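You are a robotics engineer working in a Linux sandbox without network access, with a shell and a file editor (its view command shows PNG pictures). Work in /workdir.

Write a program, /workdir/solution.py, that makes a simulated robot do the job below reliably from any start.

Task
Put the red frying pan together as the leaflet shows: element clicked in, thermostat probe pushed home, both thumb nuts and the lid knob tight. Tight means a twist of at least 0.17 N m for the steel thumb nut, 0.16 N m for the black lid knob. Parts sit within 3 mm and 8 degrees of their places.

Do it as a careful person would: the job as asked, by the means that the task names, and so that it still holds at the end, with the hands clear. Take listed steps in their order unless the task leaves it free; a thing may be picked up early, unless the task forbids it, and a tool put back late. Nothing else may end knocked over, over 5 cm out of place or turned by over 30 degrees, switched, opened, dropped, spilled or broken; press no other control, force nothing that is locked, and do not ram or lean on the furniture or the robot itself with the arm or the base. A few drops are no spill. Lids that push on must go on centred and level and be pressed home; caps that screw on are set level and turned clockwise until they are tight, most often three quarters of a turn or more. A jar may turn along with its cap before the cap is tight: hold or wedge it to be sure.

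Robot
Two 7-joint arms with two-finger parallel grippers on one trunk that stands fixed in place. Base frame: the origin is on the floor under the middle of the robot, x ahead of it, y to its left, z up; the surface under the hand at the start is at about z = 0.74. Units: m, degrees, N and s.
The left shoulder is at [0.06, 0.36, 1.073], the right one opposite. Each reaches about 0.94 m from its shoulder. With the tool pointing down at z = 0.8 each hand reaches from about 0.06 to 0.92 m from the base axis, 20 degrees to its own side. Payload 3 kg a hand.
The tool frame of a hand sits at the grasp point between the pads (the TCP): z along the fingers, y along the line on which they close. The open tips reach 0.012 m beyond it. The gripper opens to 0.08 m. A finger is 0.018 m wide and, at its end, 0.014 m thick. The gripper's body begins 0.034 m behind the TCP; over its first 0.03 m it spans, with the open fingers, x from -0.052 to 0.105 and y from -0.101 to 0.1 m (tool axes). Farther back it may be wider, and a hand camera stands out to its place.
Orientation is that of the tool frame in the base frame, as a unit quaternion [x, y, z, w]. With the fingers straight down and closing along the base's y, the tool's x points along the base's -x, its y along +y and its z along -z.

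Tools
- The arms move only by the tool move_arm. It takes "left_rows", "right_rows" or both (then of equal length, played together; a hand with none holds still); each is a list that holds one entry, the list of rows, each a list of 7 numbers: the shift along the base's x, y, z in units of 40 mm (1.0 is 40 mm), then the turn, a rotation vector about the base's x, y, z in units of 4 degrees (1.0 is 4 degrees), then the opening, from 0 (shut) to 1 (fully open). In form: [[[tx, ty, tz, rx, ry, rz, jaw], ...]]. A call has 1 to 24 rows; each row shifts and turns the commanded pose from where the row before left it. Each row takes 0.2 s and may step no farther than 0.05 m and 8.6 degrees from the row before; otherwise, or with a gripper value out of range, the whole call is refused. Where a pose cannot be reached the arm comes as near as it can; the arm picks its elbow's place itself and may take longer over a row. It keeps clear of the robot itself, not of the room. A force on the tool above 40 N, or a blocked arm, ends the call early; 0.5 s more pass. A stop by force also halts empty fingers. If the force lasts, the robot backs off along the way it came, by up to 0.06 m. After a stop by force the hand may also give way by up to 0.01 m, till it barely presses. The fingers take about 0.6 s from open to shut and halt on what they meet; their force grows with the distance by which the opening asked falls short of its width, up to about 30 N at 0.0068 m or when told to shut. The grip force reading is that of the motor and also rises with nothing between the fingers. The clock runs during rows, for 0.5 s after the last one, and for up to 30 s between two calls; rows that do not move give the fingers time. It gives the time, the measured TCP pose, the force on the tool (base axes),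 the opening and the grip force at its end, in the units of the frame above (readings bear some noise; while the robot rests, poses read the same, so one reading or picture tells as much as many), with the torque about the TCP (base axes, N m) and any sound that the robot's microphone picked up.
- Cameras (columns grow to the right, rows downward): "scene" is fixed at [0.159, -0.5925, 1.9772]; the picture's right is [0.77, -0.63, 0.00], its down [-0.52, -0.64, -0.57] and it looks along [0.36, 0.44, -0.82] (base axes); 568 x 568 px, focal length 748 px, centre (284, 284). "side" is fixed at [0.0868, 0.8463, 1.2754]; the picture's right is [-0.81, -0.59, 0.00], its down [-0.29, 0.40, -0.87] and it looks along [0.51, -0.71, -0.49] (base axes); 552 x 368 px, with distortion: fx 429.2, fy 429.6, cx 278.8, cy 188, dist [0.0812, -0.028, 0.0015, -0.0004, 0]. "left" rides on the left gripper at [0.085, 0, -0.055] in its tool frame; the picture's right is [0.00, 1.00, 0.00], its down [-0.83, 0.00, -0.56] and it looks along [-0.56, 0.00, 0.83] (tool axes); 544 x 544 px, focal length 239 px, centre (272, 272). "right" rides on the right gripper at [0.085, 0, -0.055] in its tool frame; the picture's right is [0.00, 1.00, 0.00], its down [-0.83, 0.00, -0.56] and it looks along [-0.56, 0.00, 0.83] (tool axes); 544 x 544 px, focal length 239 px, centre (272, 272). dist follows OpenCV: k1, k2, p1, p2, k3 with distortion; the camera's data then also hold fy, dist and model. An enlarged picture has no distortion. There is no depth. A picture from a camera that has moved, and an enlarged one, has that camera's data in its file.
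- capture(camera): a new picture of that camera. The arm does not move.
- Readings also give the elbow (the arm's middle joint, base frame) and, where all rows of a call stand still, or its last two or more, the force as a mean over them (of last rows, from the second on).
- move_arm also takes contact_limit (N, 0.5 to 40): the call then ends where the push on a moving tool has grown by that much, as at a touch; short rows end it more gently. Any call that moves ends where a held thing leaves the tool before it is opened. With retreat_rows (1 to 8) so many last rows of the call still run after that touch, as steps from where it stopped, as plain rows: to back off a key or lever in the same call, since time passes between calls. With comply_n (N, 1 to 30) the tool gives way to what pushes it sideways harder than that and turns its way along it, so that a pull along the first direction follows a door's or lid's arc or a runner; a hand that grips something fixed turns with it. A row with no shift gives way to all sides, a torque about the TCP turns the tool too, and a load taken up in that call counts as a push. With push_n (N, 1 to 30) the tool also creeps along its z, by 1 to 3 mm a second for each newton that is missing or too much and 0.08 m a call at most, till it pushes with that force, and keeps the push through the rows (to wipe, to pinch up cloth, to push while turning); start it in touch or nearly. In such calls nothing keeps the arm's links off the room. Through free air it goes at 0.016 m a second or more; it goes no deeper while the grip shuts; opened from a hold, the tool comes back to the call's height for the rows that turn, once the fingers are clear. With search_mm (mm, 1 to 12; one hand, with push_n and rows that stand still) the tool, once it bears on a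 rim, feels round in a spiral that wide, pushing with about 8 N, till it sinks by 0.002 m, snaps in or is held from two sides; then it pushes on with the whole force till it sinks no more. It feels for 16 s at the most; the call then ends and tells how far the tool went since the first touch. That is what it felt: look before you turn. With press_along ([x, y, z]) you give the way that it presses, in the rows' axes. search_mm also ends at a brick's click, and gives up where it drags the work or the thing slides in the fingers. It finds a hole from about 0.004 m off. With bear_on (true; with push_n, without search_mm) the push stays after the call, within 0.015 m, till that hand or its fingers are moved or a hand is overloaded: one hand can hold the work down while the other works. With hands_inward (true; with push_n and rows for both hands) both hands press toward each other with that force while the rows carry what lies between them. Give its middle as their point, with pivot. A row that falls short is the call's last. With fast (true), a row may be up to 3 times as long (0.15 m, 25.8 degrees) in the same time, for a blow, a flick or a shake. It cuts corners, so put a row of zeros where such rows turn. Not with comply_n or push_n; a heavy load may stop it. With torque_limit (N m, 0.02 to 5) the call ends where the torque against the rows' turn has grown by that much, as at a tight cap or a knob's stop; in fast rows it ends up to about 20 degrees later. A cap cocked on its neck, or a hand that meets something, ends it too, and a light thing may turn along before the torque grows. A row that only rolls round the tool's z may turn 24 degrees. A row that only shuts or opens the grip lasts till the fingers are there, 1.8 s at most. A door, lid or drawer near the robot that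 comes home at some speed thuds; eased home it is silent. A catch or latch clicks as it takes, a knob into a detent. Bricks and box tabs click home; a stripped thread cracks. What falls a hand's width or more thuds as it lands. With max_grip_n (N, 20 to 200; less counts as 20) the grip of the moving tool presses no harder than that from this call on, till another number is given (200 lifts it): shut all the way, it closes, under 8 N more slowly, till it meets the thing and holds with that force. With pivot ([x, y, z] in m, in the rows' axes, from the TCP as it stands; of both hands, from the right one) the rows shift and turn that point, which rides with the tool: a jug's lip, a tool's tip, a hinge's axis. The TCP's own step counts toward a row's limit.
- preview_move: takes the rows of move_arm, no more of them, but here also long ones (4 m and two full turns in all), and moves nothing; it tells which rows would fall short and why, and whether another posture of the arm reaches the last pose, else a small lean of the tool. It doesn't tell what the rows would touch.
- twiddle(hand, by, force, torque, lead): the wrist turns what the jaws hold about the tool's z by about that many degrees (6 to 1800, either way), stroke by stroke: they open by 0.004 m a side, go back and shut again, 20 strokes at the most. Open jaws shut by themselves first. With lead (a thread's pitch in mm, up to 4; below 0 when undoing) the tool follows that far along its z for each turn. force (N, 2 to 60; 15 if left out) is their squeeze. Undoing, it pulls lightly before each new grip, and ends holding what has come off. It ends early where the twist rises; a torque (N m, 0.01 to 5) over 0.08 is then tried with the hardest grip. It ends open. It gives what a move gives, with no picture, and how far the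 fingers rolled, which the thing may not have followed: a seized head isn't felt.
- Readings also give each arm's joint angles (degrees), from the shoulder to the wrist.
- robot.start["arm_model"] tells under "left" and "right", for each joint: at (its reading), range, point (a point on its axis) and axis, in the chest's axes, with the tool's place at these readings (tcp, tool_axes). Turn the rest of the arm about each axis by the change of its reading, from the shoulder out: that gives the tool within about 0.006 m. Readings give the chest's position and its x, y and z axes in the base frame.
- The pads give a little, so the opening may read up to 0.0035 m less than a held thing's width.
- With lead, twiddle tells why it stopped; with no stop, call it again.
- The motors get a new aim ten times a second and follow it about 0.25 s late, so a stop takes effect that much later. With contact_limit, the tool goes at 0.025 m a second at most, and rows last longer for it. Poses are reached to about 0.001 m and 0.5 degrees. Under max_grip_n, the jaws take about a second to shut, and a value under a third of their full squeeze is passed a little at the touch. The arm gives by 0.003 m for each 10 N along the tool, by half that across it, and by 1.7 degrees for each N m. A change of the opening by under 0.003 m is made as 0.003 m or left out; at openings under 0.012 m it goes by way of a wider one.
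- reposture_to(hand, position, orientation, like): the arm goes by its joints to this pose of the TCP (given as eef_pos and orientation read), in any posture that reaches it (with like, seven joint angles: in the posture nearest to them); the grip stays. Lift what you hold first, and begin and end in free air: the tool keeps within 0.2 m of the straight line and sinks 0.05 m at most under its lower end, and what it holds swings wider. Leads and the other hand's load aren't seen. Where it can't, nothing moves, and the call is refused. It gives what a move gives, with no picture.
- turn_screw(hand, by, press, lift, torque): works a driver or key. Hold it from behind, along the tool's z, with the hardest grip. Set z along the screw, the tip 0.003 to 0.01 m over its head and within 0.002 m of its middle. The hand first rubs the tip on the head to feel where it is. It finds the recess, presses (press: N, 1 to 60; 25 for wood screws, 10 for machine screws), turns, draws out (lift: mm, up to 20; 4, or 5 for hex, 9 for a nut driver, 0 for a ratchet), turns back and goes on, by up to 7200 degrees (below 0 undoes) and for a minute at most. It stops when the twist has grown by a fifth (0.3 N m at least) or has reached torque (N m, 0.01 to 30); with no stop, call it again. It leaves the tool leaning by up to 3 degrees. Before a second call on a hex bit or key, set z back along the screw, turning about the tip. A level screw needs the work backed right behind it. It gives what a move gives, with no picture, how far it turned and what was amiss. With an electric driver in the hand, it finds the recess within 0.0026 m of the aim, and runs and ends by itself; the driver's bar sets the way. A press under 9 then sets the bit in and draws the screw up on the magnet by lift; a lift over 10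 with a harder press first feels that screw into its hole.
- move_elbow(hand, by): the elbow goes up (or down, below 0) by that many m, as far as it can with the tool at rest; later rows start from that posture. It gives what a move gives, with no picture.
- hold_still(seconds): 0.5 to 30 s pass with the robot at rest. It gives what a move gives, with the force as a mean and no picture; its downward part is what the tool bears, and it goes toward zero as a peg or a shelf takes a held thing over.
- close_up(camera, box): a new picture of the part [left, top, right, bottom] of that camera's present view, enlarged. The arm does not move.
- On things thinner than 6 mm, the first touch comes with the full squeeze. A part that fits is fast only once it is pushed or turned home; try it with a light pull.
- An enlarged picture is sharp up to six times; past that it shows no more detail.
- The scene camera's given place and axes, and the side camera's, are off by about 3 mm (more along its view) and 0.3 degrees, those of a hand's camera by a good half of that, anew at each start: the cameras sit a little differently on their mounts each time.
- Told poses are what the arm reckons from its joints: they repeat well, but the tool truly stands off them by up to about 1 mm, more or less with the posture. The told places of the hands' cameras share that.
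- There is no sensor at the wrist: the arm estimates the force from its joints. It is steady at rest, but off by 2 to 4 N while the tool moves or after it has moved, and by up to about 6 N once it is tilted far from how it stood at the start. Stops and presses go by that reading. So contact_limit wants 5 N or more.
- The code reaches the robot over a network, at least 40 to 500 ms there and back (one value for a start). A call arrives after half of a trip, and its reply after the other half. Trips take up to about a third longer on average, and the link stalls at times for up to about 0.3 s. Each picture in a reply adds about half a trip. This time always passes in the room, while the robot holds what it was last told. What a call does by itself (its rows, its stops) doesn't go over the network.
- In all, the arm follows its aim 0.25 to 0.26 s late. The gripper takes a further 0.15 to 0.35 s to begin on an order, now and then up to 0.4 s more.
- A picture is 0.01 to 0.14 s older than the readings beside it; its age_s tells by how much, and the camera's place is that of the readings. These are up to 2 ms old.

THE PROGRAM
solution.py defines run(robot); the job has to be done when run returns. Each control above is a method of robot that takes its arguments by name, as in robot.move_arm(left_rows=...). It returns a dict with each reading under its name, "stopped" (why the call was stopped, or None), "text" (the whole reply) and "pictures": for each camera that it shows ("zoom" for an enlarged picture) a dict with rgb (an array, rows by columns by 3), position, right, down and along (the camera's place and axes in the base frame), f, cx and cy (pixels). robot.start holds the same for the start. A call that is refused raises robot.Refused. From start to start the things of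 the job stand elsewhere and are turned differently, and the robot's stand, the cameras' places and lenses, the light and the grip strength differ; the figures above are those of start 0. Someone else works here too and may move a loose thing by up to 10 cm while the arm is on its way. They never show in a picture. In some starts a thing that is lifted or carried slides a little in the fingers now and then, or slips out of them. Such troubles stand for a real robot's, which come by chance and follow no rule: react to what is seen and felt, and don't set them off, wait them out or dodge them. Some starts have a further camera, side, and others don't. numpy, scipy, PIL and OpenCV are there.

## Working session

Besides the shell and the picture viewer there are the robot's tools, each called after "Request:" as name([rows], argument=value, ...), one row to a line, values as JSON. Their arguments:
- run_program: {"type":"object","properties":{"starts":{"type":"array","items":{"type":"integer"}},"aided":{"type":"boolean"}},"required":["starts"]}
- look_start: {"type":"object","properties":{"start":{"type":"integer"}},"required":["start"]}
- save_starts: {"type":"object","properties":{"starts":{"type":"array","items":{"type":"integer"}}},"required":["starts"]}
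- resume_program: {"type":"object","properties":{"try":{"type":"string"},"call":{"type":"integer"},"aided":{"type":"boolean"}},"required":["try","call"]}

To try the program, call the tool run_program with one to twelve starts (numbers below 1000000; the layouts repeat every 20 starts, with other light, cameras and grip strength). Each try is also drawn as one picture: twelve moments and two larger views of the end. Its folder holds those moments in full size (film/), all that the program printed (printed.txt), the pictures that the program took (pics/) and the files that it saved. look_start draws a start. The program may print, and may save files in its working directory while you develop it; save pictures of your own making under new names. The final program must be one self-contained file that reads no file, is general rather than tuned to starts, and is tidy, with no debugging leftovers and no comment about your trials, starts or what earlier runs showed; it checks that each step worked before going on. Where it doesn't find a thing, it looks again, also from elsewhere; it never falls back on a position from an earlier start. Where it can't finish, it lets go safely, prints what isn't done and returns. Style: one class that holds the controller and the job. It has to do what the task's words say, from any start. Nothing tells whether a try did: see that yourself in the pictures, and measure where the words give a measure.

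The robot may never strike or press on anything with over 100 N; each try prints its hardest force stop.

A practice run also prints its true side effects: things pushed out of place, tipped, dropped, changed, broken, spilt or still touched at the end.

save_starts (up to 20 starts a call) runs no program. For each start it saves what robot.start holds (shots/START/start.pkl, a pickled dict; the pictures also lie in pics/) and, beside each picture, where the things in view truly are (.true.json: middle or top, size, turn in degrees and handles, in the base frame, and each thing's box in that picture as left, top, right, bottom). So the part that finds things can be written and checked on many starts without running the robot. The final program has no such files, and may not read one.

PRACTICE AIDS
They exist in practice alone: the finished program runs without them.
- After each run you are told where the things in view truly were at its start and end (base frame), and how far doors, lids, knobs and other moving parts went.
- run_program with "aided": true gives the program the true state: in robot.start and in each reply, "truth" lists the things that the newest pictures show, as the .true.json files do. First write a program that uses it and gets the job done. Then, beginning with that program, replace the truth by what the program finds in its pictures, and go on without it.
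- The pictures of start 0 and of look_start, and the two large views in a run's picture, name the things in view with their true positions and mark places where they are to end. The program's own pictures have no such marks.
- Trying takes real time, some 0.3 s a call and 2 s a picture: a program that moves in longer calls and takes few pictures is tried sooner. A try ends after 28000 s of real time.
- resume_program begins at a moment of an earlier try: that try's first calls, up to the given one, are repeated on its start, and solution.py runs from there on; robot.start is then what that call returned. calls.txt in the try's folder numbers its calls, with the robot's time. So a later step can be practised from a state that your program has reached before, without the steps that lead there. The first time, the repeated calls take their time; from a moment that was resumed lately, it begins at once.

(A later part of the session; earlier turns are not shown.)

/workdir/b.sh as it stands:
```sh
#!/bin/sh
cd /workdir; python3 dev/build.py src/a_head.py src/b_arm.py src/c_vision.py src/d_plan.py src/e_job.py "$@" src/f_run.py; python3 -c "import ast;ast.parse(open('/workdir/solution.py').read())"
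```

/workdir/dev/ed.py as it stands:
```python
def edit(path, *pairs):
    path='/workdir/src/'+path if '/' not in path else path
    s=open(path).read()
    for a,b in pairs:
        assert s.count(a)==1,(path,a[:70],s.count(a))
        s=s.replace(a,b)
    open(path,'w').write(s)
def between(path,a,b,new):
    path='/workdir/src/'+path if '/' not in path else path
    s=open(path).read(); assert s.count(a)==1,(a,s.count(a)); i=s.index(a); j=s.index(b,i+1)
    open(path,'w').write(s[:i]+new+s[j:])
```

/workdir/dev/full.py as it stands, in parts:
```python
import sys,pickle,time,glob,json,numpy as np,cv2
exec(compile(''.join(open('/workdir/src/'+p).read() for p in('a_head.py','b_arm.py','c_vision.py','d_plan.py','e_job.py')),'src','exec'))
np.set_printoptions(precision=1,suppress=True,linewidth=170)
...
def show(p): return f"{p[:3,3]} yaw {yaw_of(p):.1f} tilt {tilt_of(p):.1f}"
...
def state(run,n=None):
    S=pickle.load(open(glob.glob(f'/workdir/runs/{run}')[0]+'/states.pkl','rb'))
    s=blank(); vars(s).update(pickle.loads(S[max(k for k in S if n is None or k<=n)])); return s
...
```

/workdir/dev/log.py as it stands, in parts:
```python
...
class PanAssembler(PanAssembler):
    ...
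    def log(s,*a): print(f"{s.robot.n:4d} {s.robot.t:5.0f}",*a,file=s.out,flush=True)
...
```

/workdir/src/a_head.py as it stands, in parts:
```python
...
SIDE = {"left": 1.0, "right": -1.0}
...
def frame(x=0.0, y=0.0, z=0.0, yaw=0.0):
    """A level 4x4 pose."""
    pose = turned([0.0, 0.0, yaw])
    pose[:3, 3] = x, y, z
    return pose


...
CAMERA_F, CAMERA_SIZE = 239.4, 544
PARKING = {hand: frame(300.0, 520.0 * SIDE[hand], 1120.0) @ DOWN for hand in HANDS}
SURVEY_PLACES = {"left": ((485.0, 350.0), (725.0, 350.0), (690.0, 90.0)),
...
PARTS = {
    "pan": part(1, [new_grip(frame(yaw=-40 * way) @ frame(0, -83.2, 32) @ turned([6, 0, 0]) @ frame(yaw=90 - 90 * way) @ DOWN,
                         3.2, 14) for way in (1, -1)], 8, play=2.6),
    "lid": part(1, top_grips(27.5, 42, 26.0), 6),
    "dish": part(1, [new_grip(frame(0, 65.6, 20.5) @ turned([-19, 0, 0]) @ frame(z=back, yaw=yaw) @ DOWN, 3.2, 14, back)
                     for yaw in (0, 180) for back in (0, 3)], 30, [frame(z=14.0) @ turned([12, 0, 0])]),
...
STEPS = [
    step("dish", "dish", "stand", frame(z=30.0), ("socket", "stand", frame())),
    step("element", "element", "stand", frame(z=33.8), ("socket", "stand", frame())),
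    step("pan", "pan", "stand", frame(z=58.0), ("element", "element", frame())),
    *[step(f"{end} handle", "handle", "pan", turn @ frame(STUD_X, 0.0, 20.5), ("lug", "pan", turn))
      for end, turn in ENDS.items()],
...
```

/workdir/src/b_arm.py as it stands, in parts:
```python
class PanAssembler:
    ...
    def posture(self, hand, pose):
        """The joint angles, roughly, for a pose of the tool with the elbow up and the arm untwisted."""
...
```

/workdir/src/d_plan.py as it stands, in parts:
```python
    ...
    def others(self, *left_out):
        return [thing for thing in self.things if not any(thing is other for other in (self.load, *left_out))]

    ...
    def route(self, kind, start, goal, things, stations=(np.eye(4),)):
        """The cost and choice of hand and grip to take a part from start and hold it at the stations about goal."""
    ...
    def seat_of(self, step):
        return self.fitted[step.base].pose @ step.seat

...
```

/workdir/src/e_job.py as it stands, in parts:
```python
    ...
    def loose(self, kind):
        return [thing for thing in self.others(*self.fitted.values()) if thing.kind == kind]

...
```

View /workdir/pics/t.png

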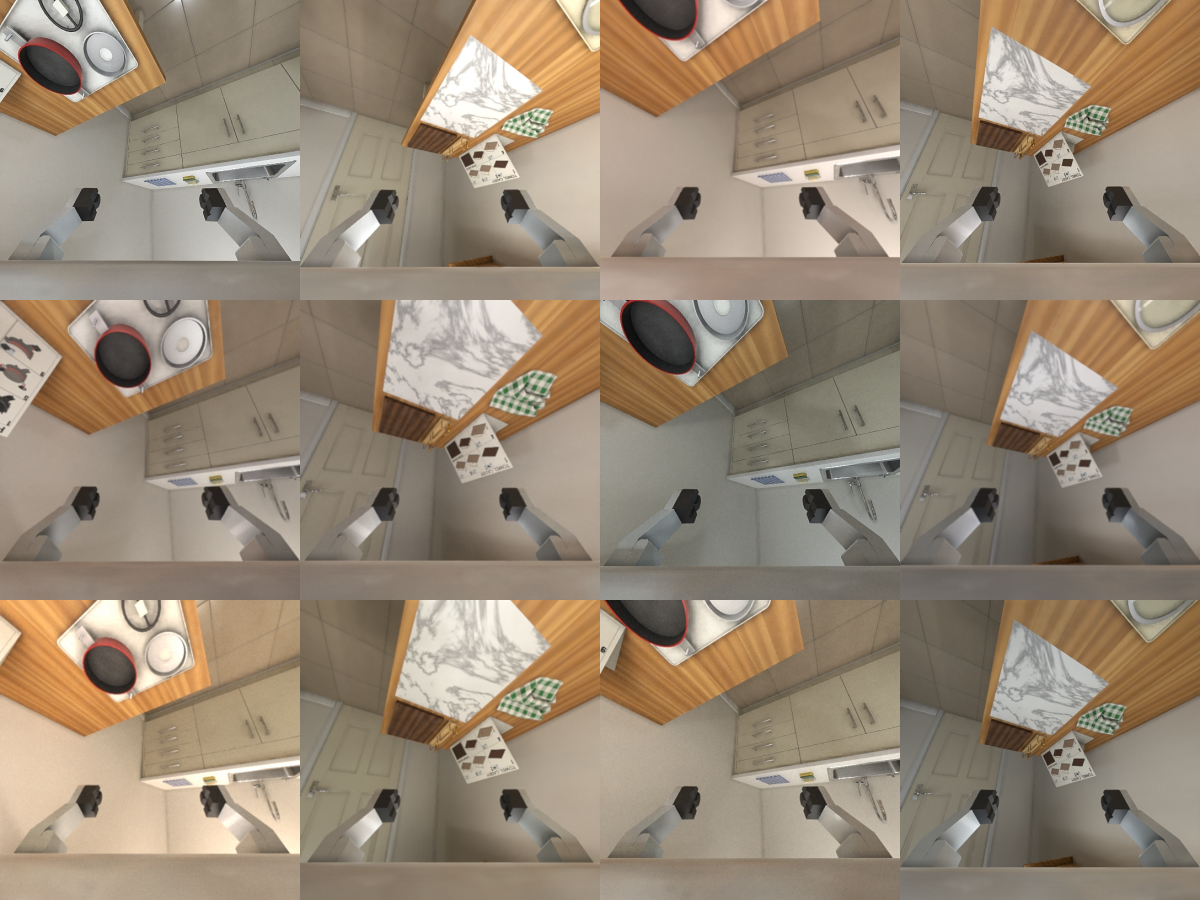

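```bash
cd /workdir/dev; python3 - <<'P'
from ed import *
edit('a_head.py',("frame(300.0, 520.0 * SIDE[hand], 1120.0)","frame(240.0, 610.0 * SIDE[hand], 1120.0)"))
P
python3 - <<'P'
from full import *
for r,i in (('043_start52',8),('043_start75',9)):
    s=state(r); s.balked=[]; st=STEPS[i]; t0=time.time()
    for t in s.loose(st.kind):
        c,ro=s.route(st.kind,t.pose,s.seat_of(st),s.others(t),PARTS[st.kind].stations)
        print(r,st.name,show(t.pose),round(c,1),ro and (ro.hand,show(ro.grip.pose)),round(time.time()-t0,1))
print(s.posture('left',PARKING['left']),s.posture('right',PARKING['right']))
P
grep -n "GO FAILED\|STOP:" ../runs/043_start52/log.txt | tail -8 | cut -c1-250
(timeout 550 python3 t_plan.py "range(10)" > /tmp/p1.txt &  timeout 550 python3 t_plan.py "range(10,20)" > /tmp/p2.txt; wait); cat /tmp/p1.txt /tmp/p2.txt | cut -c1-330
```

```text
043_start52 knob [ 325.4 -399.   740.5] yaw -75.0 tilt 0.0 3.9 ('right', '[ 0.   0.  26.8] yaw -0.0 tilt 166.0') 0.1
043_start75 probe [ 399.1 -112.6  744.5] yaw -163.6 tilt 0.0 3.5 ('right', '[ 0.  -5.  24.2] yaw -90.0 tilt 154.0') 0.1
[-54.24611274556325, -46.37829841343045, 0.0, 151.9765575171262, 0.0, 74.40174089630426, -54.246112745563266] [-54.24611274556325, -46.37829841343045, 0.0, 151.9765575171262, 0.0, 74.40174089630426, -54.246112745563266]
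182: 469  1157   GO FAILED [ 253.9 -402.6  853.5] y-75.0 t180.0 at [ 275.8 -361.   867.5] y-75.5 t179.9 [42.4, 63.3, 50.3, 69.4, -47.8, 67.8, 18.0] ['row 13 (row 13: the arm would meet the other arm; short by 0.012 m and 0.0 degrees)']
190: 476  1171   GO FAILED [ 253.9 -402.6  853.5] y-75.0 t180.0 at [ 274.6 -361.1  866.7] y-75.8 t179.9 [41.6, 64.3, 52.2, 69.4, -49.9, 68.5, 18.4] ['row 13 (row 13: the arm would meet the other arm; short by 0.012 m and 0.0 degrees)']
200: 485  1192   GO FAILED [ 253.9 -402.6  853.5] y-75.0 t180.0 at [ 277.7 -354.2  880.2] y-76.2 t179.7 [43.1, 58.8, 46.2, 72.4, -42.4, 65.8, 15.9] ['row 14 (row 14: the arm would meet the other arm; short by 0.024 m and 0.0 degrees)']
207: 492  1207   GO FAILED [ 253.9 -402.6  853.5] y-75.0 t180.0 at [ 269.7 -372.4  863.3] y-75.9 t179.8 [39.3, 74.4, 66.2, 64.2, -65.1, 76.5, 21.3] ['row 14 (row 14: the arm would meet the other arm; short by 0.036 m and 1.0 degrees)']
218: 501  1228   GO FAILED [ 253.9 -402.6  853.5] y-75.0 t180.0 at [ 277.7 -355.2  879. ] y-76.4 t179.8 [43.7, 59.1, 45.8, 71.6, -42.3, 66.1, 15.5] ['row 14 (row 14: the arm would meet the other arm; short by 0.023 m and 0.0 degrees)']
225: 508  1243   GO FAILED [ 253.9 -402.6  853.5] y-75.0 t180.0 at [ 270.3 -371.1  863.8] y-75.8 t179.8 [39.6, 72.8, 63.9, 65.0, -62.8, 75.1, 21.1] ['row 14 (row 14: the arm would meet the other arm; short by 0.036 m and 1.0 degrees)']
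235: 517  1264   GO FAILED [ 253.9 -402.6  853.5] y-75.0 t180.0 at [ 275.5 -362.   865.7] y-76.0 t179.8 [42.6, 63.8, 50.6, 68.9, -48.4, 68.2, 17.5] ['row 13 (row 13: the arm would meet the other arm; short by 0.012 m and 0.0 degrees)']
243: 524  1278   GO FAILED [ 253.9 -402.6  853.5] y-75.0 t180.0 at [ 274.  -361.4  866.9] y-76.2 t179.8 [41.9, 64.2, 51.9, 69.2, -49.6, 68.6, 18.0] ['row 13 (row 13: the arm would meet the other arm; short by 0.012 m and 0.0 degrees)']
L 0
  DRAG [-12.  12.   0.]
  hard 2.7 7 dish:l c0.5 | element:l lean180 c0.3 | pan:l c0.0 | handle:r lean180 c0.0 | handle:l lean180 c0.8 | nut:r lean180 c0.4 | turn r | nut:r lean166 c0.6 | turn l | lid:r lean180 c0.0 | knob:r lean180 c0.3 | turn r | probe:l lean180 c0.0 | 8
L 1
nut:r lean180 high c0.0 ASIDE[584.5 -39.6] |   hard 1.7 7 dish:l c0.5 | element:l lean180 c0.3 | pan:l c0.0 | handle:l lean180 c0.0 | handle:l lean180 c1.2 | nut:r lean180 c1.2 | turn r | nut:r lean180 high c0.0 | turn l | lid:r lean180 c0.0 | knob:l lean180 c0.7 | turn l | probe:r lean180 c0.0 | 9
L 2
  hard 2.0 1 dish:l c0.5 | element:l lean180 c0.3 | pan:l c0.0 | handle:l lean180 c0.0 | handle:l lean180 c0.8 | nut:l lean180 c0.4 | turn l | nut:r lean180 high c1.8 | turn r | lid:r lean180 c0.0 | knob:r lean180 c0.0 | turn r | probe:l lean180 c0.0 | 3
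L 3
nut:r lean180 c1.5 ASIDE[ 660.  -184.7] |   hard 1.7 13 dish:l c0.5 | element:l lean180 c0.3 | pan:l c0.0 | handle:l lean180 c0.0 | handle:l lean180 c0.8 | nut:r lean180 c0.4 | turn r | nut:r lean180 c1.2 | turn l | lid:r lean180 c0.0 | knob:r lean180 c0.0 | turn r | probe:l lean180 c0.0 | 14
L 4
  hard 1.7 1 dish:l c0.5 | element:r lean180 c0.3 | pan:l c0.0 | handle:r lean180 c0.0 | handle:l lean180 c1.5 | nut:r lean180 c0.4 | turn r | nut:r lean180 high c0.0 | turn r | lid:r lean180 c0.0 | knob:r lean180 c0.0 | turn r | probe:l lean180 c0.0 | 2
L 5
nut:r lean154 high c1.8 ASIDE[618.6 -42.4] | nut:l lean154 high c1.0 ASIDE[354.6 -42.4] |   hard 1.7 18 dish:l c0.5 | element:l lean180 c0.3 | pan:l c0.0 | handle:l lean180 c0.0 | handle:l lean180 c0.7 | nut:r lean180 high c0.0 | turn r | nut:l lean180 c1.2 | turn l | lid:r lean180 c0.0 | knob:l lean180 c0.5 | turn l | probe:l l
L 6
handle:r lean166 c0.5 ASIDE[487.6 -19.4] |   hard 2.6 9 dish:l c0.5 | element:l lean180 c0.3 | pan:l c0.0 | handle:l lean180 c0.0 | handle:l lean180 c0.9 | nut:l lean180 c0.4 | turn l | nut:r lean180 c0.4 | turn r | lid:l lean180 c0.0 | knob:l lean180 c0.0 | turn l | probe:l lean180 c0.0 | 10
L 7
  hard 1.7 1 dish:l c0.5 | element:l lean180 c0.3 | pan:l c0.0 | handle:r lean180 c0.0 | handle:r lean180 c0.8 | nut:r lean180 high c0.0 | turn r | nut:r lean180 c1.9 | turn r | lid:r lean180 c0.0 | knob:r lean180 c0.0 | turn r | probe:l lean180 c0.0 | 3
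L 8
nut:r lean180 high c0.0 ASIDE[588.4  12.3] |   hard 1.7 6 dish:l c0.5 | element:l lean180 c0.3 | pan:l c0.0 | handle:l lean180 c0.0 | handle:l lean180 c0.8 | nut:r lean180 high c0.0 | turn r | nut:l lean180 c1.2 | turn l | lid:r lean180 c0.0 | knob:l lean180 c0.8 | turn l | probe:r lean180 c0.0 | 8
L 9
nut:r lean180 high c0.2 ASIDE[636.5 -86.4] |   hard 1.7 7 dish:l c0.5 | element:r lean180 c0.3 | pan:l c0.0 | handle:l lean180 c0.0 | handle:l lean180 c0.9 | nut:r lean180 high c0.0 | turn r | nut:r lean166 c1.4 | turn r | lid:r lean180 c0.0 | knob:r lean180 c0.9 | turn r | probe:l lean180 c0.0 | 10
L 10
  hard 1.7 1 dish:l c0.5 | element:l lean180 c0.3 | pan:l c0.0 | handle:l lean180 c0.0 | handle:l lean180 c0.8 | nut:r lean180 c0.4 | turn r | nut:r lean180 c1.4 | turn r | lid:r lean180 c0.0 | knob:r lean180 c0.9 | turn r | probe:r lean180 c0.0 | 3
L 11
nut:r lean180 c2.0 ASIDE[ 587.5 -163.7] | nut:l lean154 high c1.2 ASIDE[ 521.5 -163.7] |   hard 1.7 32 dish:l c0.5 | element:r lean180 c0.3 | pan:l c0.0 | handle:l lean180 c0.0 | handle:l lean180 c0.8 | nut:r lean180 c0.4 | turn r | nut:r lean180 c1.2 | turn r | lid:r lean180 c0.0 | knob:r lean166 c0.5 | turn r | probe:l lean180
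L 12
nut:r lean180 c1.4 ASIDE[ 599.8 -215.4] |   hard 1.7 5 dish:l c0.5 | element:r lean180 c0.3 | pan:l c0.0 | handle:l lean180 c0.0 | handle:l lean180 c1.5 | nut:r lean180 c1.5 | turn r | nut:l lean154 high c0.0 | turn l | lid:r lean180 c0.0 | knob:l lean166 c1.1 | turn l | probe:l lean180 c0.0 | 8
L 13
  DRAG [-42.   0.   0.]
  hard 2.1 70 dish:l c0.5 | element:l lean180 c0.3 | pan:l c0.0 | handle:l lean180 c0.0 | handle:l lean180 c0.8 | nut:r lean180 high c0.0 | turn r | nut:r lean180 c1.6 | turn r | lid:r lean180 c0.0 | knob:l lean180 c0.3 | turn l | probe:l lean180 c0.0 | 72
L 14
  hard 1.7 1 dish:l c0.5 | element:l lean180 c0.3 | pan:l c0.0 | handle:r lean180 c0.0 | handle:l lean180 c0.8 | nut:r lean180 high c0.2 | turn r | nut:l lean180 c1.2 | turn l | lid:l lean180 c0.0 | knob:l lean180 c0.0 | turn l | probe:r lean180 c0.0 | 3
L 15
  hard 3.4 1 dish:l c0.5 | element:l lean180 c0.3 | pan:l c0.0 | handle:r lean180 c0.0 | handle:l lean166 c1.1 | nut:r lean180 c0.4 | turn r | nut:l lean180 high c1.8 | turn l | lid:l lean180 c0.0 | knob:l lean180 c0.5 | turn l | probe:r lean154 c0.0 | 4
L 16
nut:l lean180 high c0.0 ASIDE[456.5 260.3] |   hard 1.7 7 dish:l c0.5 | element:l lean180 c0.3 | pan:l c0.0 | handle:r lean180 c0.5 | handle:l lean180 c0.8 | nut:r lean180 high c0.0 | turn r | nut:l lean180 high c0.0 | turn l | lid:r lean180 c0.0 | knob:l lean180 c0.9 | turn l | probe:l lean180 c0.0 | 9
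L 17
nut:l lean154 high c1.0 ASIDE[376.5 -32.4] |   hard 1.7 23 dish:l c0.5 | element:l lean180 c0.3 | pan:l c0.0 | handle:r lean180 c0.0 | handle:l lean180 c0.8 ASIDE[ 354.5 -142.4] | handle:l lean180 c0.4 | nut:l lean180 c0.4 | turn l | nut:r lean180 high c0.0 | turn r | lid:r lean180 c0.0 | knob:l lean180 c0.0 | turn l | probe:r l
L 18
  DRAG [-6.  0.  0.]
nut:r lean166 high c1.5 ASIDE[673.8 -44.6] |   hard 2.7 10 dish:l c0.5 | element:l lean180 c0.3 | pan:l c0.0 | handle:r lean180 c0.0 | handle:l lean180 c0.8 | nut:r lean180 c1.2 | turn r | nut:l lean180 c1.3 | turn l | lid:r lean166 c0.0 | knob:r lean166 c0.2 | turn l | probe:r lean180 c0.0 | 12
L 19
  hard 1.7 1 dish:l c0.5 | element:r lean180 c0.3 | pan:l c0.0 | handle:r lean180 c0.0 | handle:r lean180 c0.8 | nut:r lean180 c0.9 | turn r | nut:r lean166 high c0.3 | turn r | lid:r lean180 c0.0 | knob:r lean180 c1.1 | turn r | probe:l lean166 c0.0 | 3
```

```bash
cd /workdir; ./b.sh dev/log.py; rm -rf /tmp/src_045; cp -r src /tmp/src_045; cat > s.sh <<'E'
#!/bin/sh
# usage: s.sh BATCH : setbacks and endings
for d in /workdir/runs/$1_*; do echo "## $(basename $d) $(grep -c '== fit_part' $d/log.txt) $(tail -1 $d/log.txt | sed -E 's/ +/ /g') $(grep 'Not done' $d/printed.txt)"; grep -E "SETBACK|Traceback|TURN_UP|turned up|drag|attitude|set_aside| aside" $d/log.txt | sed -E 's/^ +//; s/ +/ /g; s/\[ /[/g; s/SETBACK //' | cut -c1-${W:-130} | head -${N:-14}; done
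E
chmod +x s.sh
```

```text
(no output)
```

Request:
run_program(starts=[72,82,85,91,93,86,80,81,87,88,76,78], aided=true)

```text
start 72: the program ran to its end; ended at 1077 s after 382 calls; force stops 0; side effects: none; picture: runs/045_start72/film.png
truly, at the start (base frame, m): frying pan stand middle [0.492, -0.01, 0.783], turned -84.0 degrees; reflector dish middle [0.383, 0.412, 0.752], turned -91.0 degrees; red pan middle [0.556, 0.352, 0.772], turned -91.0 degrees; side handle middle [0.421, -0.224, 0.755], turned -90.0 degrees; side handle middle [0.333, -0.219, 0.755], turned 85.0 degrees; round glass lid middle [0.54, -0.348, 0.77], turned -90.0 degrees; grey thermostat probe middle [0.353, -0.324, 0.761], turned -68.0 degrees; heating element middle [0.388, 0.279, 0.755], turned -91.0 degrees; steel thumb nut middle [0.585, -0.212, 0.751], turned -90.0 degrees; steel thumb nut middle [0.528, -0.219, 0.751], turned 86.0 degrees; black lid knob middle [0.326, -0.398, 0.759], turned -11.0 degrees; cream enamel tray middle [0.465, -0.31, 0.746], turned -90.0 degrees; frying pan leaflet middle [0.788, -0.058, 0.873], turned -95.0 degrees; white enamel tray middle [0.48, 0.354, 0.746], turned -91.0 degrees
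truly, at the end (base frame, m): frying pan stand middle [0.492, -0.01, 0.783], turned -84.0 degrees; reflector dish middle [0.53, -0.005, 0.778], turned -129.0 degrees; red pan middle [0.531, -0.007, 0.826], turned -84.0 degrees; side handle middle [0.544, -0.137, 0.828], turned -85.0 degrees; side handle middle [0.517, 0.123, 0.829], turned 96.0 degrees; round glass lid middle [0.54, -0.348, 0.77], turned -90.0 degrees; grey thermostat probe middle [0.353, -0.324, 0.761], turned -68.0 degrees; heating element middle [0.531, -0.006, 0.785], turned -84.0 degrees; steel thumb nut middle [0.598, -0.213, 0.751], turned 134.0 degrees; steel thumb nut middle [0.52, 0.105, 0.849], turned -130.0 degrees; black lid knob middle [0.326, -0.398, 0.759], turned -11.0 degrees
Trying again: the right hand was stopped on its way
Trying again: the right hand was stopped on its way
Trying again: the right hand fell short
Trying again: the right hand fell short
Trying again: reposture_to was refused: it found no way there; nothing moved
Trying again: reposture_to was refused: it found no way there; nothing moved
Trying again: reposture_to was refused: it found no way there; nothing moved
Trying again: reposture_to was refused: it found no way there; nothing moved
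Trying again: reposture_to was refused: it found no way there; nothing moved
Not done: second nut, lid, knob, probe (reposture_to was refused: it found no way there; nothing moved)

start 82: the program ran to its end; ended at 1526 s after 554 calls; force stops 1, the hardest at 40 N; side effects: none; picture: runs/045_start82/film.png
truly, at the start (base frame, m): frying pan stand middle [0.612, 0.092, 0.783], turned 77.0 degrees; reflector dish middle [0.529, 0.426, 0.752], turned -88.0 degrees; red pan middle [0.705, 0.377, 0.772], turned -88.0 degrees; side handle middle [0.571, -0.174, 0.755], turned -90.0 degrees; side handle middle [0.493, -0.174, 0.755], turned -90.0 degrees; round glass lid middle [0.69, -0.298, 0.77], turned -90.0 degrees; grey thermostat probe middle [0.526, -0.275, 0.761], turned -90.0 degrees; heating element middle [0.541, 0.294, 0.755], turned -88.0 degrees; steel thumb nut middle [0.772, -0.148, 0.751], turned -78.0 degrees; steel thumb nut middle [0.641, -0.15, 0.751], turned 77.0 degrees; black lid knob middle [0.506, -0.337, 0.759], turned 22.0 degrees; cream enamel tray middle [0.615, -0.26, 0.746], turned -90.0 degrees; white enamel tray middle [0.629, 0.374, 0.746], turned -88.0 degrees; frying pan leaflet middle [0.949, 0.114, 0.873], turned -92.0 degrees
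truly, at the end (base frame, m): frying pan stand middle [0.609, 0.093, 0.782], turned 77.0 degrees; reflector dish middle [0.572, 0.101, 0.778], turned -117.0 degrees; red pan middle [0.571, 0.101, 0.826], turned -103.0 degrees; side handle middle [0.602, 0.229, 0.829], turned 77.0 degrees; side handle middle [0.541, -0.027, 0.829], turned -105.0 degrees; round glass lid middle [0.572, 0.101, 0.863], turned -106.0 degrees; grey thermostat probe middle [0.701, 0.072, 0.785], turned 77.0 degrees; heating element middle [0.571, 0.101, 0.785], turned -103.0 degrees; steel thumb nut middle [0.545, -0.008, 0.849], turned -71.0 degrees; steel thumb nut middle [0.598, 0.21, 0.849], turned 82.0 degrees; black lid knob middle [0.572, 0.101, 0.892], turned -9.0 degrees
Trying again: the turning was the force on the tool passed its limit at 40 N (the readings are from after the stop); the commanded pose is now the measured one

start 85: the program ran to its end; ended at 2080 s after 789 calls; force stops 6, the hardest at 40 N; side effects: none; picture: runs/045_start85/film.png
truly, at the start (base frame, m): frying pan stand middle [0.45, 0.102, 0.783], turned -100.0 degrees; reflector dish middle [0.378, 0.479, 0.752], turned -91.0 degrees; red pan middle [0.551, 0.42, 0.772], turned -91.0 degrees; side handle middle [0.419, -0.137, 0.755], turned -89.0 degrees; side handle middle [0.341, -0.137, 0.755], turned -89.0 degrees; round glass lid middle [0.54, -0.259, 0.77], turned -89.0 degrees; grey thermostat probe middle [0.343, -0.24, 0.761], turned 164.0 degrees; heating element middle [0.384, 0.346, 0.755], turned -91.0 degrees; steel thumb nut middle [0.61, -0.059, 0.747], turned 92.0 degrees; steel thumb nut middle [0.439, -0.047, 0.747], turned 142.0 degrees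; black lid knob middle [0.311, -0.323, 0.759], turned 94.0 degrees; frying pan leaflet middle [0.786, 0.08, 0.873], turned -94.0 degrees; cream enamel tray middle [0.464, -0.222, 0.746], turned -89.0 degrees; white enamel tray middle [0.475, 0.421, 0.746], turned -91.0 degrees
truly, at the end (base frame, m): frying pan stand middle [0.48, 0.096, 0.782], turned -99.0 degrees; reflector dish middle [0.518, 0.089, 0.778], turned -115.0 degrees; red pan middle [0.518, 0.091, 0.826], turned -99.0 degrees; side handle middle [0.537, 0.22, 0.829], turned 82.0 degrees; side handle middle [0.499, -0.038, 0.829], turned -98.0 degrees; round glass lid middle [0.517, 0.091, 0.863], turned 14.0 degrees; grey thermostat probe middle [0.388, 0.11, 0.785], turned -99.0 degrees; heating element middle [0.519, 0.09, 0.785], turned -99.0 degrees; steel thumb nut middle [0.501, -0.02, 0.849], turned 52.0 degrees; steel thumb nut middle [0.535, 0.201, 0.849], turned -44.0 degrees; black lid knob middle [0.517, 0.091, 0.892], turned -175.0 degrees
Trying again: the turning was the force on the tool passed its limit at 40 N (the readings are from after the stop); the commanded pose is now the measured one
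Trying again: the turning was the force on the tool passed its limit at 40 N (the readings are from after the stop); the commanded pose is now the measured one
Trying again: the knob isn't fast yet
Trying again: the turning was the force on the tool passed its limit at 40 N (the readings are from after the stop); the commanded pose is now the measured one
Trying again: the turning was the force on the tool passed its limit at 40 N (the readings are from after the stop); the commanded pose is now the measured one
Trying again: the turning was the force on the tool passed its limit at 40 N (the readings are from after the stop); the commanded pose is now the measured one
Trying again: the turning was the force on the tool passed its limit at 40 N (the readings are from after the stop); the commanded pose is now the measured one
Trying again: the pictures don't show the port where it was expected

start 91: the program ran to its end; ended at 1566 s after 586 calls; force stops 0; side effects: none; picture: runs/045_start91/film.png
truly, at the start (base frame, m): frying pan stand middle [0.492, 0.057, 0.783], turned -88.0 degrees; reflector dish middle [0.371, 0.451, 0.752], turned -95.0 degrees; red pan middle [0.539, 0.38, 0.772], turned -95.0 degrees; side handle middle [0.421, -0.174, 0.755], turned -90.0 degrees; side handle middle [0.343, -0.174, 0.755], turned -90.0 degrees; round glass lid middle [0.54, -0.298, 0.77], turned -90.0 degrees; grey thermostat probe middle [0.356, -0.272, 0.761], turned -114.0 degrees; heating element middle [0.367, 0.317, 0.755], turned -95.0 degrees; steel thumb nut middle [0.603, -0.109, 0.747], turned -15.0 degrees; steel thumb nut middle [0.512, -0.077, 0.747], turned -177.0 degrees; black lid knob middle [0.317, -0.407, 0.755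], turned 158.0 degrees; frying pan leaflet middle [0.784, 0.055, 0.873], turned -84.0 degrees; cream enamel tray middle [0.465, -0.26, 0.746], turned -90.0 degrees; white enamel tray middle [0.464, 0.386, 0.746], turned -95.0 degrees
truly, at the end (base frame, m): frying pan stand middle [0.493, 0.058, 0.782], turned -88.0 degrees; reflector dish middle [0.533, 0.06, 0.778], turned -134.0 degrees; red pan middle [0.532, 0.058, 0.826], turned -88.0 degrees; side handle middle [0.527, 0.189, 0.829], turned 92.0 degrees; side handle middle [0.536, -0.073, 0.829], turned -88.0 degrees; round glass lid middle [0.531, 0.058, 0.863], turned 56.0 degrees; grey thermostat probe middle [0.399, 0.055, 0.785], turned -88.0 degrees; heating element middle [0.531, 0.059, 0.785], turned -88.0 degrees; steel thumb nut middle [0.528, 0.17, 0.849], turned -72.0 degrees; steel thumb nut middle [0.535, -0.054, 0.849], turned -144.0 degrees; black lid knob middle [0.531, 0.058, 0.892], turned -13.0 degrees
Trying again: the pictures don't show the handle where it was expected
Trying again: the left hand fell short

start 93: the program ran to its end; ended at 1870 s after 702 calls; force stops 2, the hardest at 40 N; side effects: none; picture: runs/045_start93/film.png
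truly, at the start (base frame, m): frying pan stand middle [0.506, 0.147, 0.783], turned 83.0 degrees; reflector dish middle [0.377, 0.505, 0.752], turned -97.0 degrees; red pan middle [0.543, 0.429, 0.772], turned -97.0 degrees; side handle middle [0.421, -0.124, 0.755], turned -90.0 degrees; side handle middle [0.343, -0.124, 0.755], turned -90.0 degrees; round glass lid middle [0.54, -0.248, 0.77], turned -90.0 degrees; grey thermostat probe middle [0.391, -0.272, 0.761], turned -161.0 degrees; heating element middle [0.37, 0.371, 0.755], turned -97.0 degrees; steel thumb nut middle [0.583, -0.054, 0.747], turned -124.0 degrees; steel thumb nut middle [0.518, -0.026, 0.747], turned 72.0 degrees; black lid knob middle [0.322, -0.357, 0.755], turned -31.0 degrees; frying pan leaflet middle [0.796, 0.141, 0.873], turned -93.0 degrees; cream enamel tray middle [0.465, -0.21, 0.746], turned -90.0 degrees; white enamel tray middle [0.468, 0.438, 0.746], turned -97.0 degrees
truly, at the end (base frame, m): frying pan stand middle [0.462, 0.15, 0.782], turned 88.0 degrees; reflector dish middle [0.424, 0.152, 0.778], turned -99.0 degrees; red pan middle [0.424, 0.152, 0.826], turned -93.0 degrees; side handle middle [0.429, 0.283, 0.829], turned 89.0 degrees; side handle middle [0.417, 0.022, 0.829], turned -94.0 degrees; round glass lid middle [0.424, 0.152, 0.863], turned -95.0 degrees; grey thermostat probe middle [0.556, 0.146, 0.785], turned 88.0 degrees; heating element middle [0.423, 0.152, 0.785], turned -93.0 degrees; steel thumb nut middle [0.418, 0.04, 0.849], turned -127.0 degrees; steel thumb nut middle [0.429, 0.264, 0.849], turned 59.0 degrees; black lid knob middle [0.424, 0.152, 0.892], turned 25.0 degrees
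Trying again: the turning was the force on the tool passed its limit at 40 N (the readings are from after the stop); the commanded pose is now the measured one
Trying again: the knob isn't fast yet
Trying again: the turning was the force on the tool passed its limit at 40 N (the readings are from after the stop); the commanded pose is now the measured one
Trying again: the probe lies the other way round

start 86: the program ran to its end; ended at 1532 s after 604 calls; force stops 0; side effects: none; picture: runs/045_start86/film.png
truly, at the start (base frame, m): frying pan stand middle [0.509, 0.23, 0.783], turned 85.0 degrees; reflector dish middle [0.412, 0.601, 0.752], turned -91.0 degrees; red pan middle [0.584, 0.541, 0.772], turned -91.0 degrees; side handle middle [0.505, 0.068, 0.751], turned -16.0 degrees; side handle middle [0.39, -0.029, 0.755], turned -90.0 degrees; round glass lid middle [0.588, -0.151, 0.77], turned -90.0 degrees; grey thermostat probe middle [0.423, -0.129, 0.761], turned -90.0 degrees; heating element middle [0.417, 0.468, 0.755], turned -91.0 degrees; steel thumb nut middle [0.632, -0.015, 0.751], turned -90.0 degrees; steel thumb nut middle [0.552, -0.015, 0.751], turned -90.0 degrees; black lid knob middle [0.403, -0.209, 0.759], turned -90.0 degrees; cream enamel tray middle [0.513, -0.114, 0.746], turned -90.0 degrees; white enamel tray middle [0.509, 0.543, 0.746], turned -91.0 degrees
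truly, at the end (base frame, m): frying pan stand middle [0.508, 0.229, 0.782], turned 85.0 degrees; reflector dish middle [0.469, 0.232, 0.778], turned -96.0 degrees; red pan middle [0.469, 0.231, 0.826], turned -96.0 degrees; side handle middle [0.481, 0.362, 0.829], turned 85.0 degrees; side handle middle [0.457, 0.1, 0.829], turned -96.0 degrees; round glass lid middle [0.47, 0.231, 0.863], turned 31.0 degrees; grey thermostat probe middle [0.602, 0.22, 0.785], turned 85.0 degrees; heating element middle [0.469, 0.232, 0.785], turned -95.0 degrees; steel thumb nut middle [0.48, 0.342, 0.849], turned -92.0 degrees; steel thumb nut middle [0.459, 0.12, 0.849], turned -77.0 degrees; black lid knob middle [0.47, 0.231, 0.892], turned 46.0 degrees
Trying again: the dish doesn't sit right
Trying again: the dish doesn't sit right

start 80: the program ran to its end; ended at 1635 s after 631 calls; force stops 1, the hardest at 40 N; side effects: none; picture: runs/045_start80/film.png
truly, at the start (base frame, m): frying pan stand middle [0.706, 0.113, 0.783], turned 162.0 degrees; reflector dish middle [0.575, 0.508, 0.752], turned -91.0 degrees; red pan middle [0.748, 0.449, 0.772], turned -91.0 degrees; side handle middle [0.621, -0.124, 0.755], turned -90.0 degrees; side handle middle [0.543, -0.124, 0.755], turned -90.0 degrees; round glass lid middle [0.74, -0.248, 0.77], turned -90.0 degrees; grey thermostat probe middle [0.566, -0.219, 0.761], turned 32.0 degrees; heating element middle [0.58, 0.375, 0.755], turned -91.0 degrees; steel thumb nut middle [0.785, -0.112, 0.751], turned -90.0 degrees; steel thumb nut middle [0.705, -0.112, 0.751], turned -90.0 degrees; black lid knob middle [0.521, -0.357, 0.755], turned -134.0 degrees; cream enamel tray middle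 [0.665, -0.21, 0.746], turned -90.0 degrees; white enamel tray middle [0.672, 0.45, 0.746], turned -91.0 degrees
truly, at the end (base frame, m): frying pan stand middle [0.688, 0.113, 0.782], turned 162.0 degrees; reflector dish middle [0.676, 0.077, 0.778], turned -109.0 degrees; red pan middle [0.677, 0.076, 0.826], turned -18.0 degrees; side handle middle [0.551, 0.117, 0.829], turned 162.0 degrees; side handle middle [0.802, 0.036, 0.829], turned -18.0 degrees; round glass lid middle [0.677, 0.076, 0.863], turned 122.0 degrees; grey thermostat probe middle [0.718, 0.202, 0.785], turned 162.0 degrees; heating element middle [0.676, 0.076, 0.785], turned -18.0 degrees; steel thumb nut middle [0.571, 0.112, 0.849], turned -30.0 degrees; steel thumb nut middle [0.783, 0.041, 0.849], turned -132.0 degrees; black lid knob middle [0.677, 0.076, 0.892], turned 143.0 degrees
Trying again: the knob isn't fast yet

start 81: the program ran to its end; ended at 1510 s after 554 calls; force stops 0; side effects: none; picture: runs/045_start81/film.png
truly, at the start (base frame, m): frying pan stand middle [0.494, 0.142, 0.783], turned -105.0 degrees; reflector dish middle [0.403, 0.502, 0.752], turned -92.0 degrees; red pan middle [0.574, 0.439, 0.772], turned -92.0 degrees; side handle middle [0.466, -0.129, 0.755], turned -90.0 degrees; side handle middle [0.379, -0.133, 0.755], turned 111.0 degrees; round glass lid middle [0.585, -0.253, 0.77], turned -90.0 degrees; grey thermostat probe middle [0.424, -0.241, 0.761], turned 36.0 degrees; heating element middle [0.405, 0.369, 0.755], turned -92.0 degrees; steel thumb nut middle [0.795, -0.129, 0.747], turned -44.0 degrees; steel thumb nut middle [0.557, -0.044, 0.747], turned -25.0 degrees; black lid knob middle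 [0.37, -0.328, 0.759], turned -88.0 degrees; cream enamel tray middle [0.51, -0.215, 0.746], turned -90.0 degrees; white enamel tray middle [0.498, 0.442, 0.746], turned -92.0 degrees; frying pan leaflet middle [0.845, 0.18, 0.873], turned -74.0 degrees
truly, at the end (base frame, m): frying pan stand middle [0.494, 0.142, 0.782], turned -106.0 degrees; reflector dish middle [0.531, 0.131, 0.778], turned -105.0 degrees; red pan middle [0.532, 0.131, 0.826], turned -106.0 degrees; side handle middle [0.567, 0.257, 0.829], turned 74.0 degrees; side handle middle [0.497, 0.004, 0.829], turned -106.0 degrees; round glass lid middle [0.532, 0.131, 0.863], turned 34.0 degrees; grey thermostat probe middle [0.404, 0.168, 0.785], turned -106.0 degrees; heating element middle [0.531, 0.131, 0.785], turned -106.0 degrees; steel thumb nut middle [0.501, 0.023, 0.849], turned -27.0 degrees; steel thumb nut middle [0.562, 0.238, 0.849], turned -95.0 degrees; black lid knob middle [0.532, 0.131, 0.892], turned 113.0 degrees

start 87: the program ran to its end; ended at 1592 s after 538 calls; force stops 1, the hardest at 62 N; side effects: none; picture: runs/045_start87/film.png
truly, at the start (base frame, m): frying pan stand middle [0.497, 0.13, 0.783], turned -133.0 degrees; reflector dish middle [0.427, 0.521, 0.752], turned -92.0 degrees; red pan middle [0.598, 0.458, 0.772], turned -92.0 degrees; side handle middle [0.471, -0.124, 0.755], turned -90.0 degrees; side handle middle [0.393, -0.124, 0.755], turned -90.0 degrees; round glass lid middle [0.59, -0.248, 0.77], turned -90.0 degrees; grey thermostat probe middle [0.426, -0.225, 0.761], turned -90.0 degrees; heating element middle [0.429, 0.388, 0.755], turned -92.0 degrees; steel thumb nut middle [0.75, -0.194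, 0.747], turned -105.0 degrees; steel thumb nut middle [0.554, -0.091, 0.751], turned 105.0 degrees; black lid knob middle [0.419, -0.328, 0.759], turned -115.0 degrees; cream enamel tray middle [0.515, -0.21, 0.746], turned -90.0 degrees; frying pan leaflet middle [0.828, 0.124, 0.873], turned -91.0 degrees; white enamel tray middle [0.522, 0.461, 0.746], turned -92.0 degrees
truly, at the end (base frame, m): frying pan stand middle [0.497, 0.129, 0.782], turned -133.0 degrees; reflector dish middle [0.526, 0.104, 0.778], turned -119.0 degrees; red pan middle [0.525, 0.103, 0.826], turned -134.0 degrees; side handle middle [0.615, 0.197, 0.829], turned 46.0 degrees; side handle middle [0.435, 0.007, 0.829], turned -134.0 degrees; round glass lid middle [0.525, 0.103, 0.863], turned 36.0 degrees; grey thermostat probe middle [0.429, 0.194, 0.785], turned -133.0 degrees; heating element middle [0.525, 0.103, 0.785], turned -133.0 degrees; steel thumb nut middle [0.603, 0.183, 0.849], turned -85.0 degrees; steel thumb nut middle [0.448, 0.022, 0.849], turned 79.0 degrees; black lid knob middle [0.525, 0.103, 0.892], turned 56.0 degrees

start 88: the program ran to its end; ended at 1430 s after 558 calls; force stops 0; side effects: none; picture: runs/045_start88/film.png
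truly, at the start (base frame, m): frying pan stand middle [0.455, 0.177, 0.783], turned -86.0 degrees; reflector dish middle [0.359, 0.56, 0.752], turned -87.0 degrees; red pan middle [0.536, 0.512, 0.772], turned -87.0 degrees; side handle middle [0.414, -0.076, 0.755], turned -90.0 degrees; side handle middle [0.336, -0.077, 0.755], turned -90.0 degrees; round glass lid middle [0.533, -0.2, 0.77], turned -90.0 degrees; grey thermostat probe middle [0.369, -0.177, 0.761], turned -90.0 degrees; heating element middle [0.373, 0.428, 0.755], turned -87.0 degrees; steel thumb nut middle [0.662, -0.144, 0.747], turned 45.0 degrees; steel thumb nut middle [0.531, 0.014, 0.747], turned -91.0 degrees; black lid knob middle [0.313, -0.275, 0.759], turned 26.0 degrees; cream enamel tray middle [0.458, -0.162, 0.746], turned -90.0 degrees; frying pan leaflet middle [0.793, 0.253, 0.873], turned -81.0 degrees; white enamel tray middle [0.46, 0.509, 0.746], turned -87.0 degrees
truly, at the end (base frame, m): frying pan stand middle [0.456, 0.178, 0.782], turned -87.0 degrees; reflector dish middle [0.495, 0.179, 0.778], turned -102.0 degrees; red pan middle [0.495, 0.179, 0.826], turned -88.0 degrees; side handle middle [0.489, 0.31, 0.829], turned 92.0 degrees; side handle middle [0.501, 0.048, 0.829], turned -89.0 degrees; round glass lid middle [0.495, 0.179, 0.863], turned 45.0 degrees; grey thermostat probe middle [0.362, 0.173, 0.785], turned -87.0 degrees; heating element middle [0.494, 0.179, 0.785], turned -88.0 degrees; steel thumb nut middle [0.49, 0.291, 0.849], turned 130.0 degrees; steel thumb nut middle [0.499, 0.067, 0.849], turned 172.0 degrees; black lid knob middle [0.495, 0.179, 0.892], turned -125.0 degrees; white enamel tray middle [0.46, 0.509, 0.746],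 turned -87.0 degrees
Trying again: the probe lies the other way round

start 76: the program ran to its end; ended at 1438 s after 530 calls; force stops 1, the hardest at 40 N; side effects: none; picture: runs/045_start76/film.png
truly, at the start (base frame, m): frying pan stand middle [0.507, 0.083, 0.783], turned -92.0 degrees; reflector dish middle [0.403, 0.493, 0.752], turned -88.0 degrees; red pan middle [0.578, 0.442, 0.772], turned -88.0 degrees; side handle middle [0.471, -0.124, 0.755], turned -90.0 degrees; side handle middle [0.393, -0.124, 0.755], turned -90.0 degrees; round glass lid middle [0.59, -0.248, 0.77], turned -90.0 degrees; grey thermostat probe middle [0.454, -0.267, 0.761], turned -178.0 degrees; heating element middle [0.415, 0.36, 0.755], turned -88.0 degrees; steel thumb nut middle [0.711, -0.142, 0.747], turned -31.0 degrees; steel thumb nut middle [0.513, 0.253, 0.747], turned -177.0 degrees; black lid knob middle [0.359, -0.357, 0.755], turned -156.0 degrees; cream enamel tray middle [0.515, -0.21, 0.746], turned -90.0 degrees; frying pan leaflet middle [0.839, 0.192, 0.873], turned -88.0 degrees; white enamel tray middle [0.502, 0.44, 0.746], turned -88.0 degrees
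truly, at the end (base frame, m): frying pan stand middle [0.513, 0.083, 0.782], turned -92.0 degrees; reflector dish middle [0.551, 0.082, 0.778], turned -122.0 degrees; red pan middle [0.552, 0.082, 0.826], turned -92.0 degrees; side handle middle [0.546, -0.048, 0.829], turned -93.0 degrees; side handle middle [0.557, 0.214, 0.829], turned 87.0 degrees; round glass lid middle [0.551, 0.082, 0.863], turned 8.0 degrees; grey thermostat probe middle [0.419, 0.087, 0.785], turned -92.0 degrees; heating element middle [0.552, 0.082, 0.785], turned -93.0 degrees; steel thumb nut middle [0.556, 0.194, 0.849], turned 48.0 degrees; steel thumb nut middle [0.547, -0.03, 0.849], turned 127.0 degrees; black lid knob middle [0.551, 0.082, 0.892], turned -57.0 degrees

start 78: the program ran to its end; ended at 1702 s after 646 calls; force stops 0; side effects: none; picture: runs/045_start78/film.png
truly, at the start (base frame, m): frying pan stand middle [0.746, 0.079, 0.783], turned -89.0 degrees; reflector dish middle [0.617, 0.416, 0.752], turned -90.0 degrees; red pan middle [0.791, 0.36, 0.772], turned -90.0 degrees; side handle middle [0.671, -0.174, 0.755], turned -90.0 degrees; side handle middle [0.593, -0.174, 0.755], turned -90.0 degrees; round glass lid middle [0.79, -0.298, 0.77], turned -90.0 degrees; grey thermostat probe middle [0.596, -0.257, 0.761], turned 83.0 degrees; heating element middle [0.625, 0.283, 0.755], turned -90.0 degrees; steel thumb nut middle [0.818, -0.112, 0.747], turned -38.0 degrees; steel thumb nut middle [0.675, -0.092, 0.747], turned -131.0 degrees; black lid knob middle [0.58, -0.376, 0.759], turned -152.0 degrees; white enamel tray middle [0.715, 0.36, 0.746], turned -90.0 degrees; cream enamel tray middle [0.715, -0.26, 0.746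], turned -90.0 degrees
truly, at the end (base frame, m): frying pan stand middle [0.68, 0.097, 0.782], turned -86.0 degrees; reflector dish middle [0.719, 0.1, 0.778], turned -86.0 degrees; red pan middle [0.719, 0.101, 0.826], turned -86.0 degrees; side handle middle [0.73, -0.03, 0.829], turned -86.0 degrees; side handle middle [0.709, 0.231, 0.829], turned 94.0 degrees; round glass lid middle [0.72, 0.101, 0.863], turned -2.0 degrees; grey thermostat probe middle [0.586, 0.091, 0.785], turned -86.0 degrees; heating element middle [0.719, 0.1, 0.785], turned -86.0 degrees; steel thumb nut middle [0.728, -0.011, 0.849], turned 3.0 degrees; steel thumb nut middle [0.711, 0.212, 0.849], turned 135.0 degrees; black lid knob middle [0.72, 0.101, 0.892], turned 131.0 degrees
Trying again: the pictures don't show the socket where it was expected
Trying again: the probe lies the other way round
```

```bash
cd /workdir; ./s.sh 045
```

```text
## 045_start72 10  382 1076 END real 1607 Not done: second nut, lid, knob, probe (reposture_to was refused: it found no way there; nothing moved)
22 73 set_aside nut [585.3 -211.1 744. ] y0.0 t0.0
33 99 the right hand was stopped on its way
41 115 attitude nut ('[584.2 -212.1 758. ] y77.0 t178.4', 'err [0.2 0.9 14. ] y-0.0 truetilt 0') 0.73 29
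45 134 set_aside nut [583.7 -212.6 744.9] y0.0 t0.4
65 179 aside True [599.2 -213.6 744.5] y0.2 t0.3
223 527 the right hand was stopped on its way
231 541 attitude nut ('[598.6 -212.8 757.9] y77.0 t178.9', 'err [0.6 0.2 13.9] y0.0 truetilt 0') 0.72 12
235 561 attitude nut ('[598.6 -212.9 758.4] y-95.4 t178.5', 'err [0.6 0.1 14.4] y0.0 truetilt 0') 0.66 11
239 580 attitude nut ('[599. -213.1 757.6] y-158.5 t179.0', 'err [1. -0.1 13.6] y-0.0 truetilt 0') 0.73 13
344 992 TURN_UP nut [599. -213.1 757.6] y-158.5 t179.0
348 1011 the right hand fell short
350 1015 TURN_UP nut [599. -213.1 757.6] y-8.5 t179.0
356 1038 the right hand fell short
## 045_start76 10  530 1438 END real 2309 
22 64 set_aside nut [512.3 254.3 740. ] y0.0 t0.0
40 104 aside True [456.4 260.5 740.3] y-59.9 t0.1
## 045_start78 12  646 1702 END real 2486 
22 66 drag [-6. -6. 0.]
39 103 drag [-6. 0. 0.]
51 130 set_aside nut [818.2 -112.1 740. ] y0.0 t0.0
73 179 aside True [672.1 -43.5 740.4] y74.8 t0.2
79 194 the pictures don't show the socket where it was expected
100 247 set_aside nut [672.1 -43.5 740.4] y74.8 t0.2
118 285 aside True [628.1 -43.9 740.3] y74.8 t0.1
118 285 set_aside nut [675. -92.1 740. ] y-0.0 t0.0
135 312 aside True [650.6 -87.9 740.1] y75.2 t0.3
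608 1626 the probe lies the other way round
## 045_start80 11  631 1635 END real 2522 
22 63 drag [-18. 0. 0.]
35 103 drag [-6. 0. 0.]
527 1365 the knob isn't fast yet
## 045_start81 10  554 1510 END real 2357 
23 73 set_aside nut [557.7 -42.8 740. ] y0.0 t0.0
44 116 aside True [585.8 -40.6 740.4] y75.0 t0.3
## 045_start82 11  554 1526 END real 2368 
438 1187 the turning was the force on the tool passed its limit at 40 N (the readings are from after the stop); the commanded pose
## 045_start85 18  789 2080 END real 3289 
23 72 set_aside nut [610.7 -57.7 740. ] y-0.0 t0.0
43 112 aside True [600.5 -39.3 739.7] y135.1 t0.3
43 112 set_aside nut [440.5 -45.6 740. ] y-0.0 t0.0
62 165 aside True [359. -39. 743.] y15.1 t0.3
482 1281 the turning was the force on the tool passed its limit at 40 N (the readings are from after the stop); the commanded pose
509 1359 the turning was the force on the tool passed its limit at 40 N (the readings are from after the stop); the commanded pose
576 1553 the knob isn't fast yet
592 1590 the turning was the force on the tool passed its limit at 40 N (the readings are from after the stop); the commanded pose
616 1653 the turning was the force on the tool passed its limit at 40 N (the readings are from after the stop); the commanded pose
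645 1746 the turning was the force on the tool passed its limit at 40 N (the readings are from after the stop); the commanded pose
675 1841 the turning was the force on the tool passed its limit at 40 N (the readings are from after the stop); the commanded pose
759 2026 the pictures don't show the port where it was expected
## 045_start86 12  604 1532 END real 2403 
23 70 set_aside handle [485.7 72.5 740. ] y-15.5 t0.0
40 113 aside True [487.2 -18.9 744. ] y-105.6 t0.2
71 167 the dish doesn't sit right
103 225 the dish doesn't sit right
## 045_start87 10  538 1592 END real 2325 
## 045_start88 11  558 1430 END real 2218 
23 71 set_aside nut [530.9 15. 740. ] y0.0 t0.0
42 111 aside True [587.4 13.3 740. ] y74.9 t0.2
520 1362 the probe lies the other way round
## 045_start91 12  586 1566 END real 2374 
22 65 set_aside nut [602.6 -109.1 740. ] y-0.0 t0.0
37 96 aside True [588.7 -163.9 744.2] y59.9 t0.1
37 96 set_aside nut [510.8 -76.6 740. ] y-0.0 t0.0
56 145 aside True [434.1 -76. 740.6] y-90.0 t0.1
176 360 the pictures don't show the handle where it was expected
454 1210 the left hand fell short
## 045_start93 14  702 1870 END real 2900 
23 70 drag [-42. 0. 0.]
40 142 drag [-6. 0. 0.]
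491 1306 the turning was the force on the tool passed its limit at 40 N (the readings are from after the stop); the commanded pose
575 1548 the knob isn't fast yet
607 1653 the turning was the force on the tool passed its limit at 40 N (the readings are from after the stop); the commanded pose
662 1792 the probe lies the other way round
```

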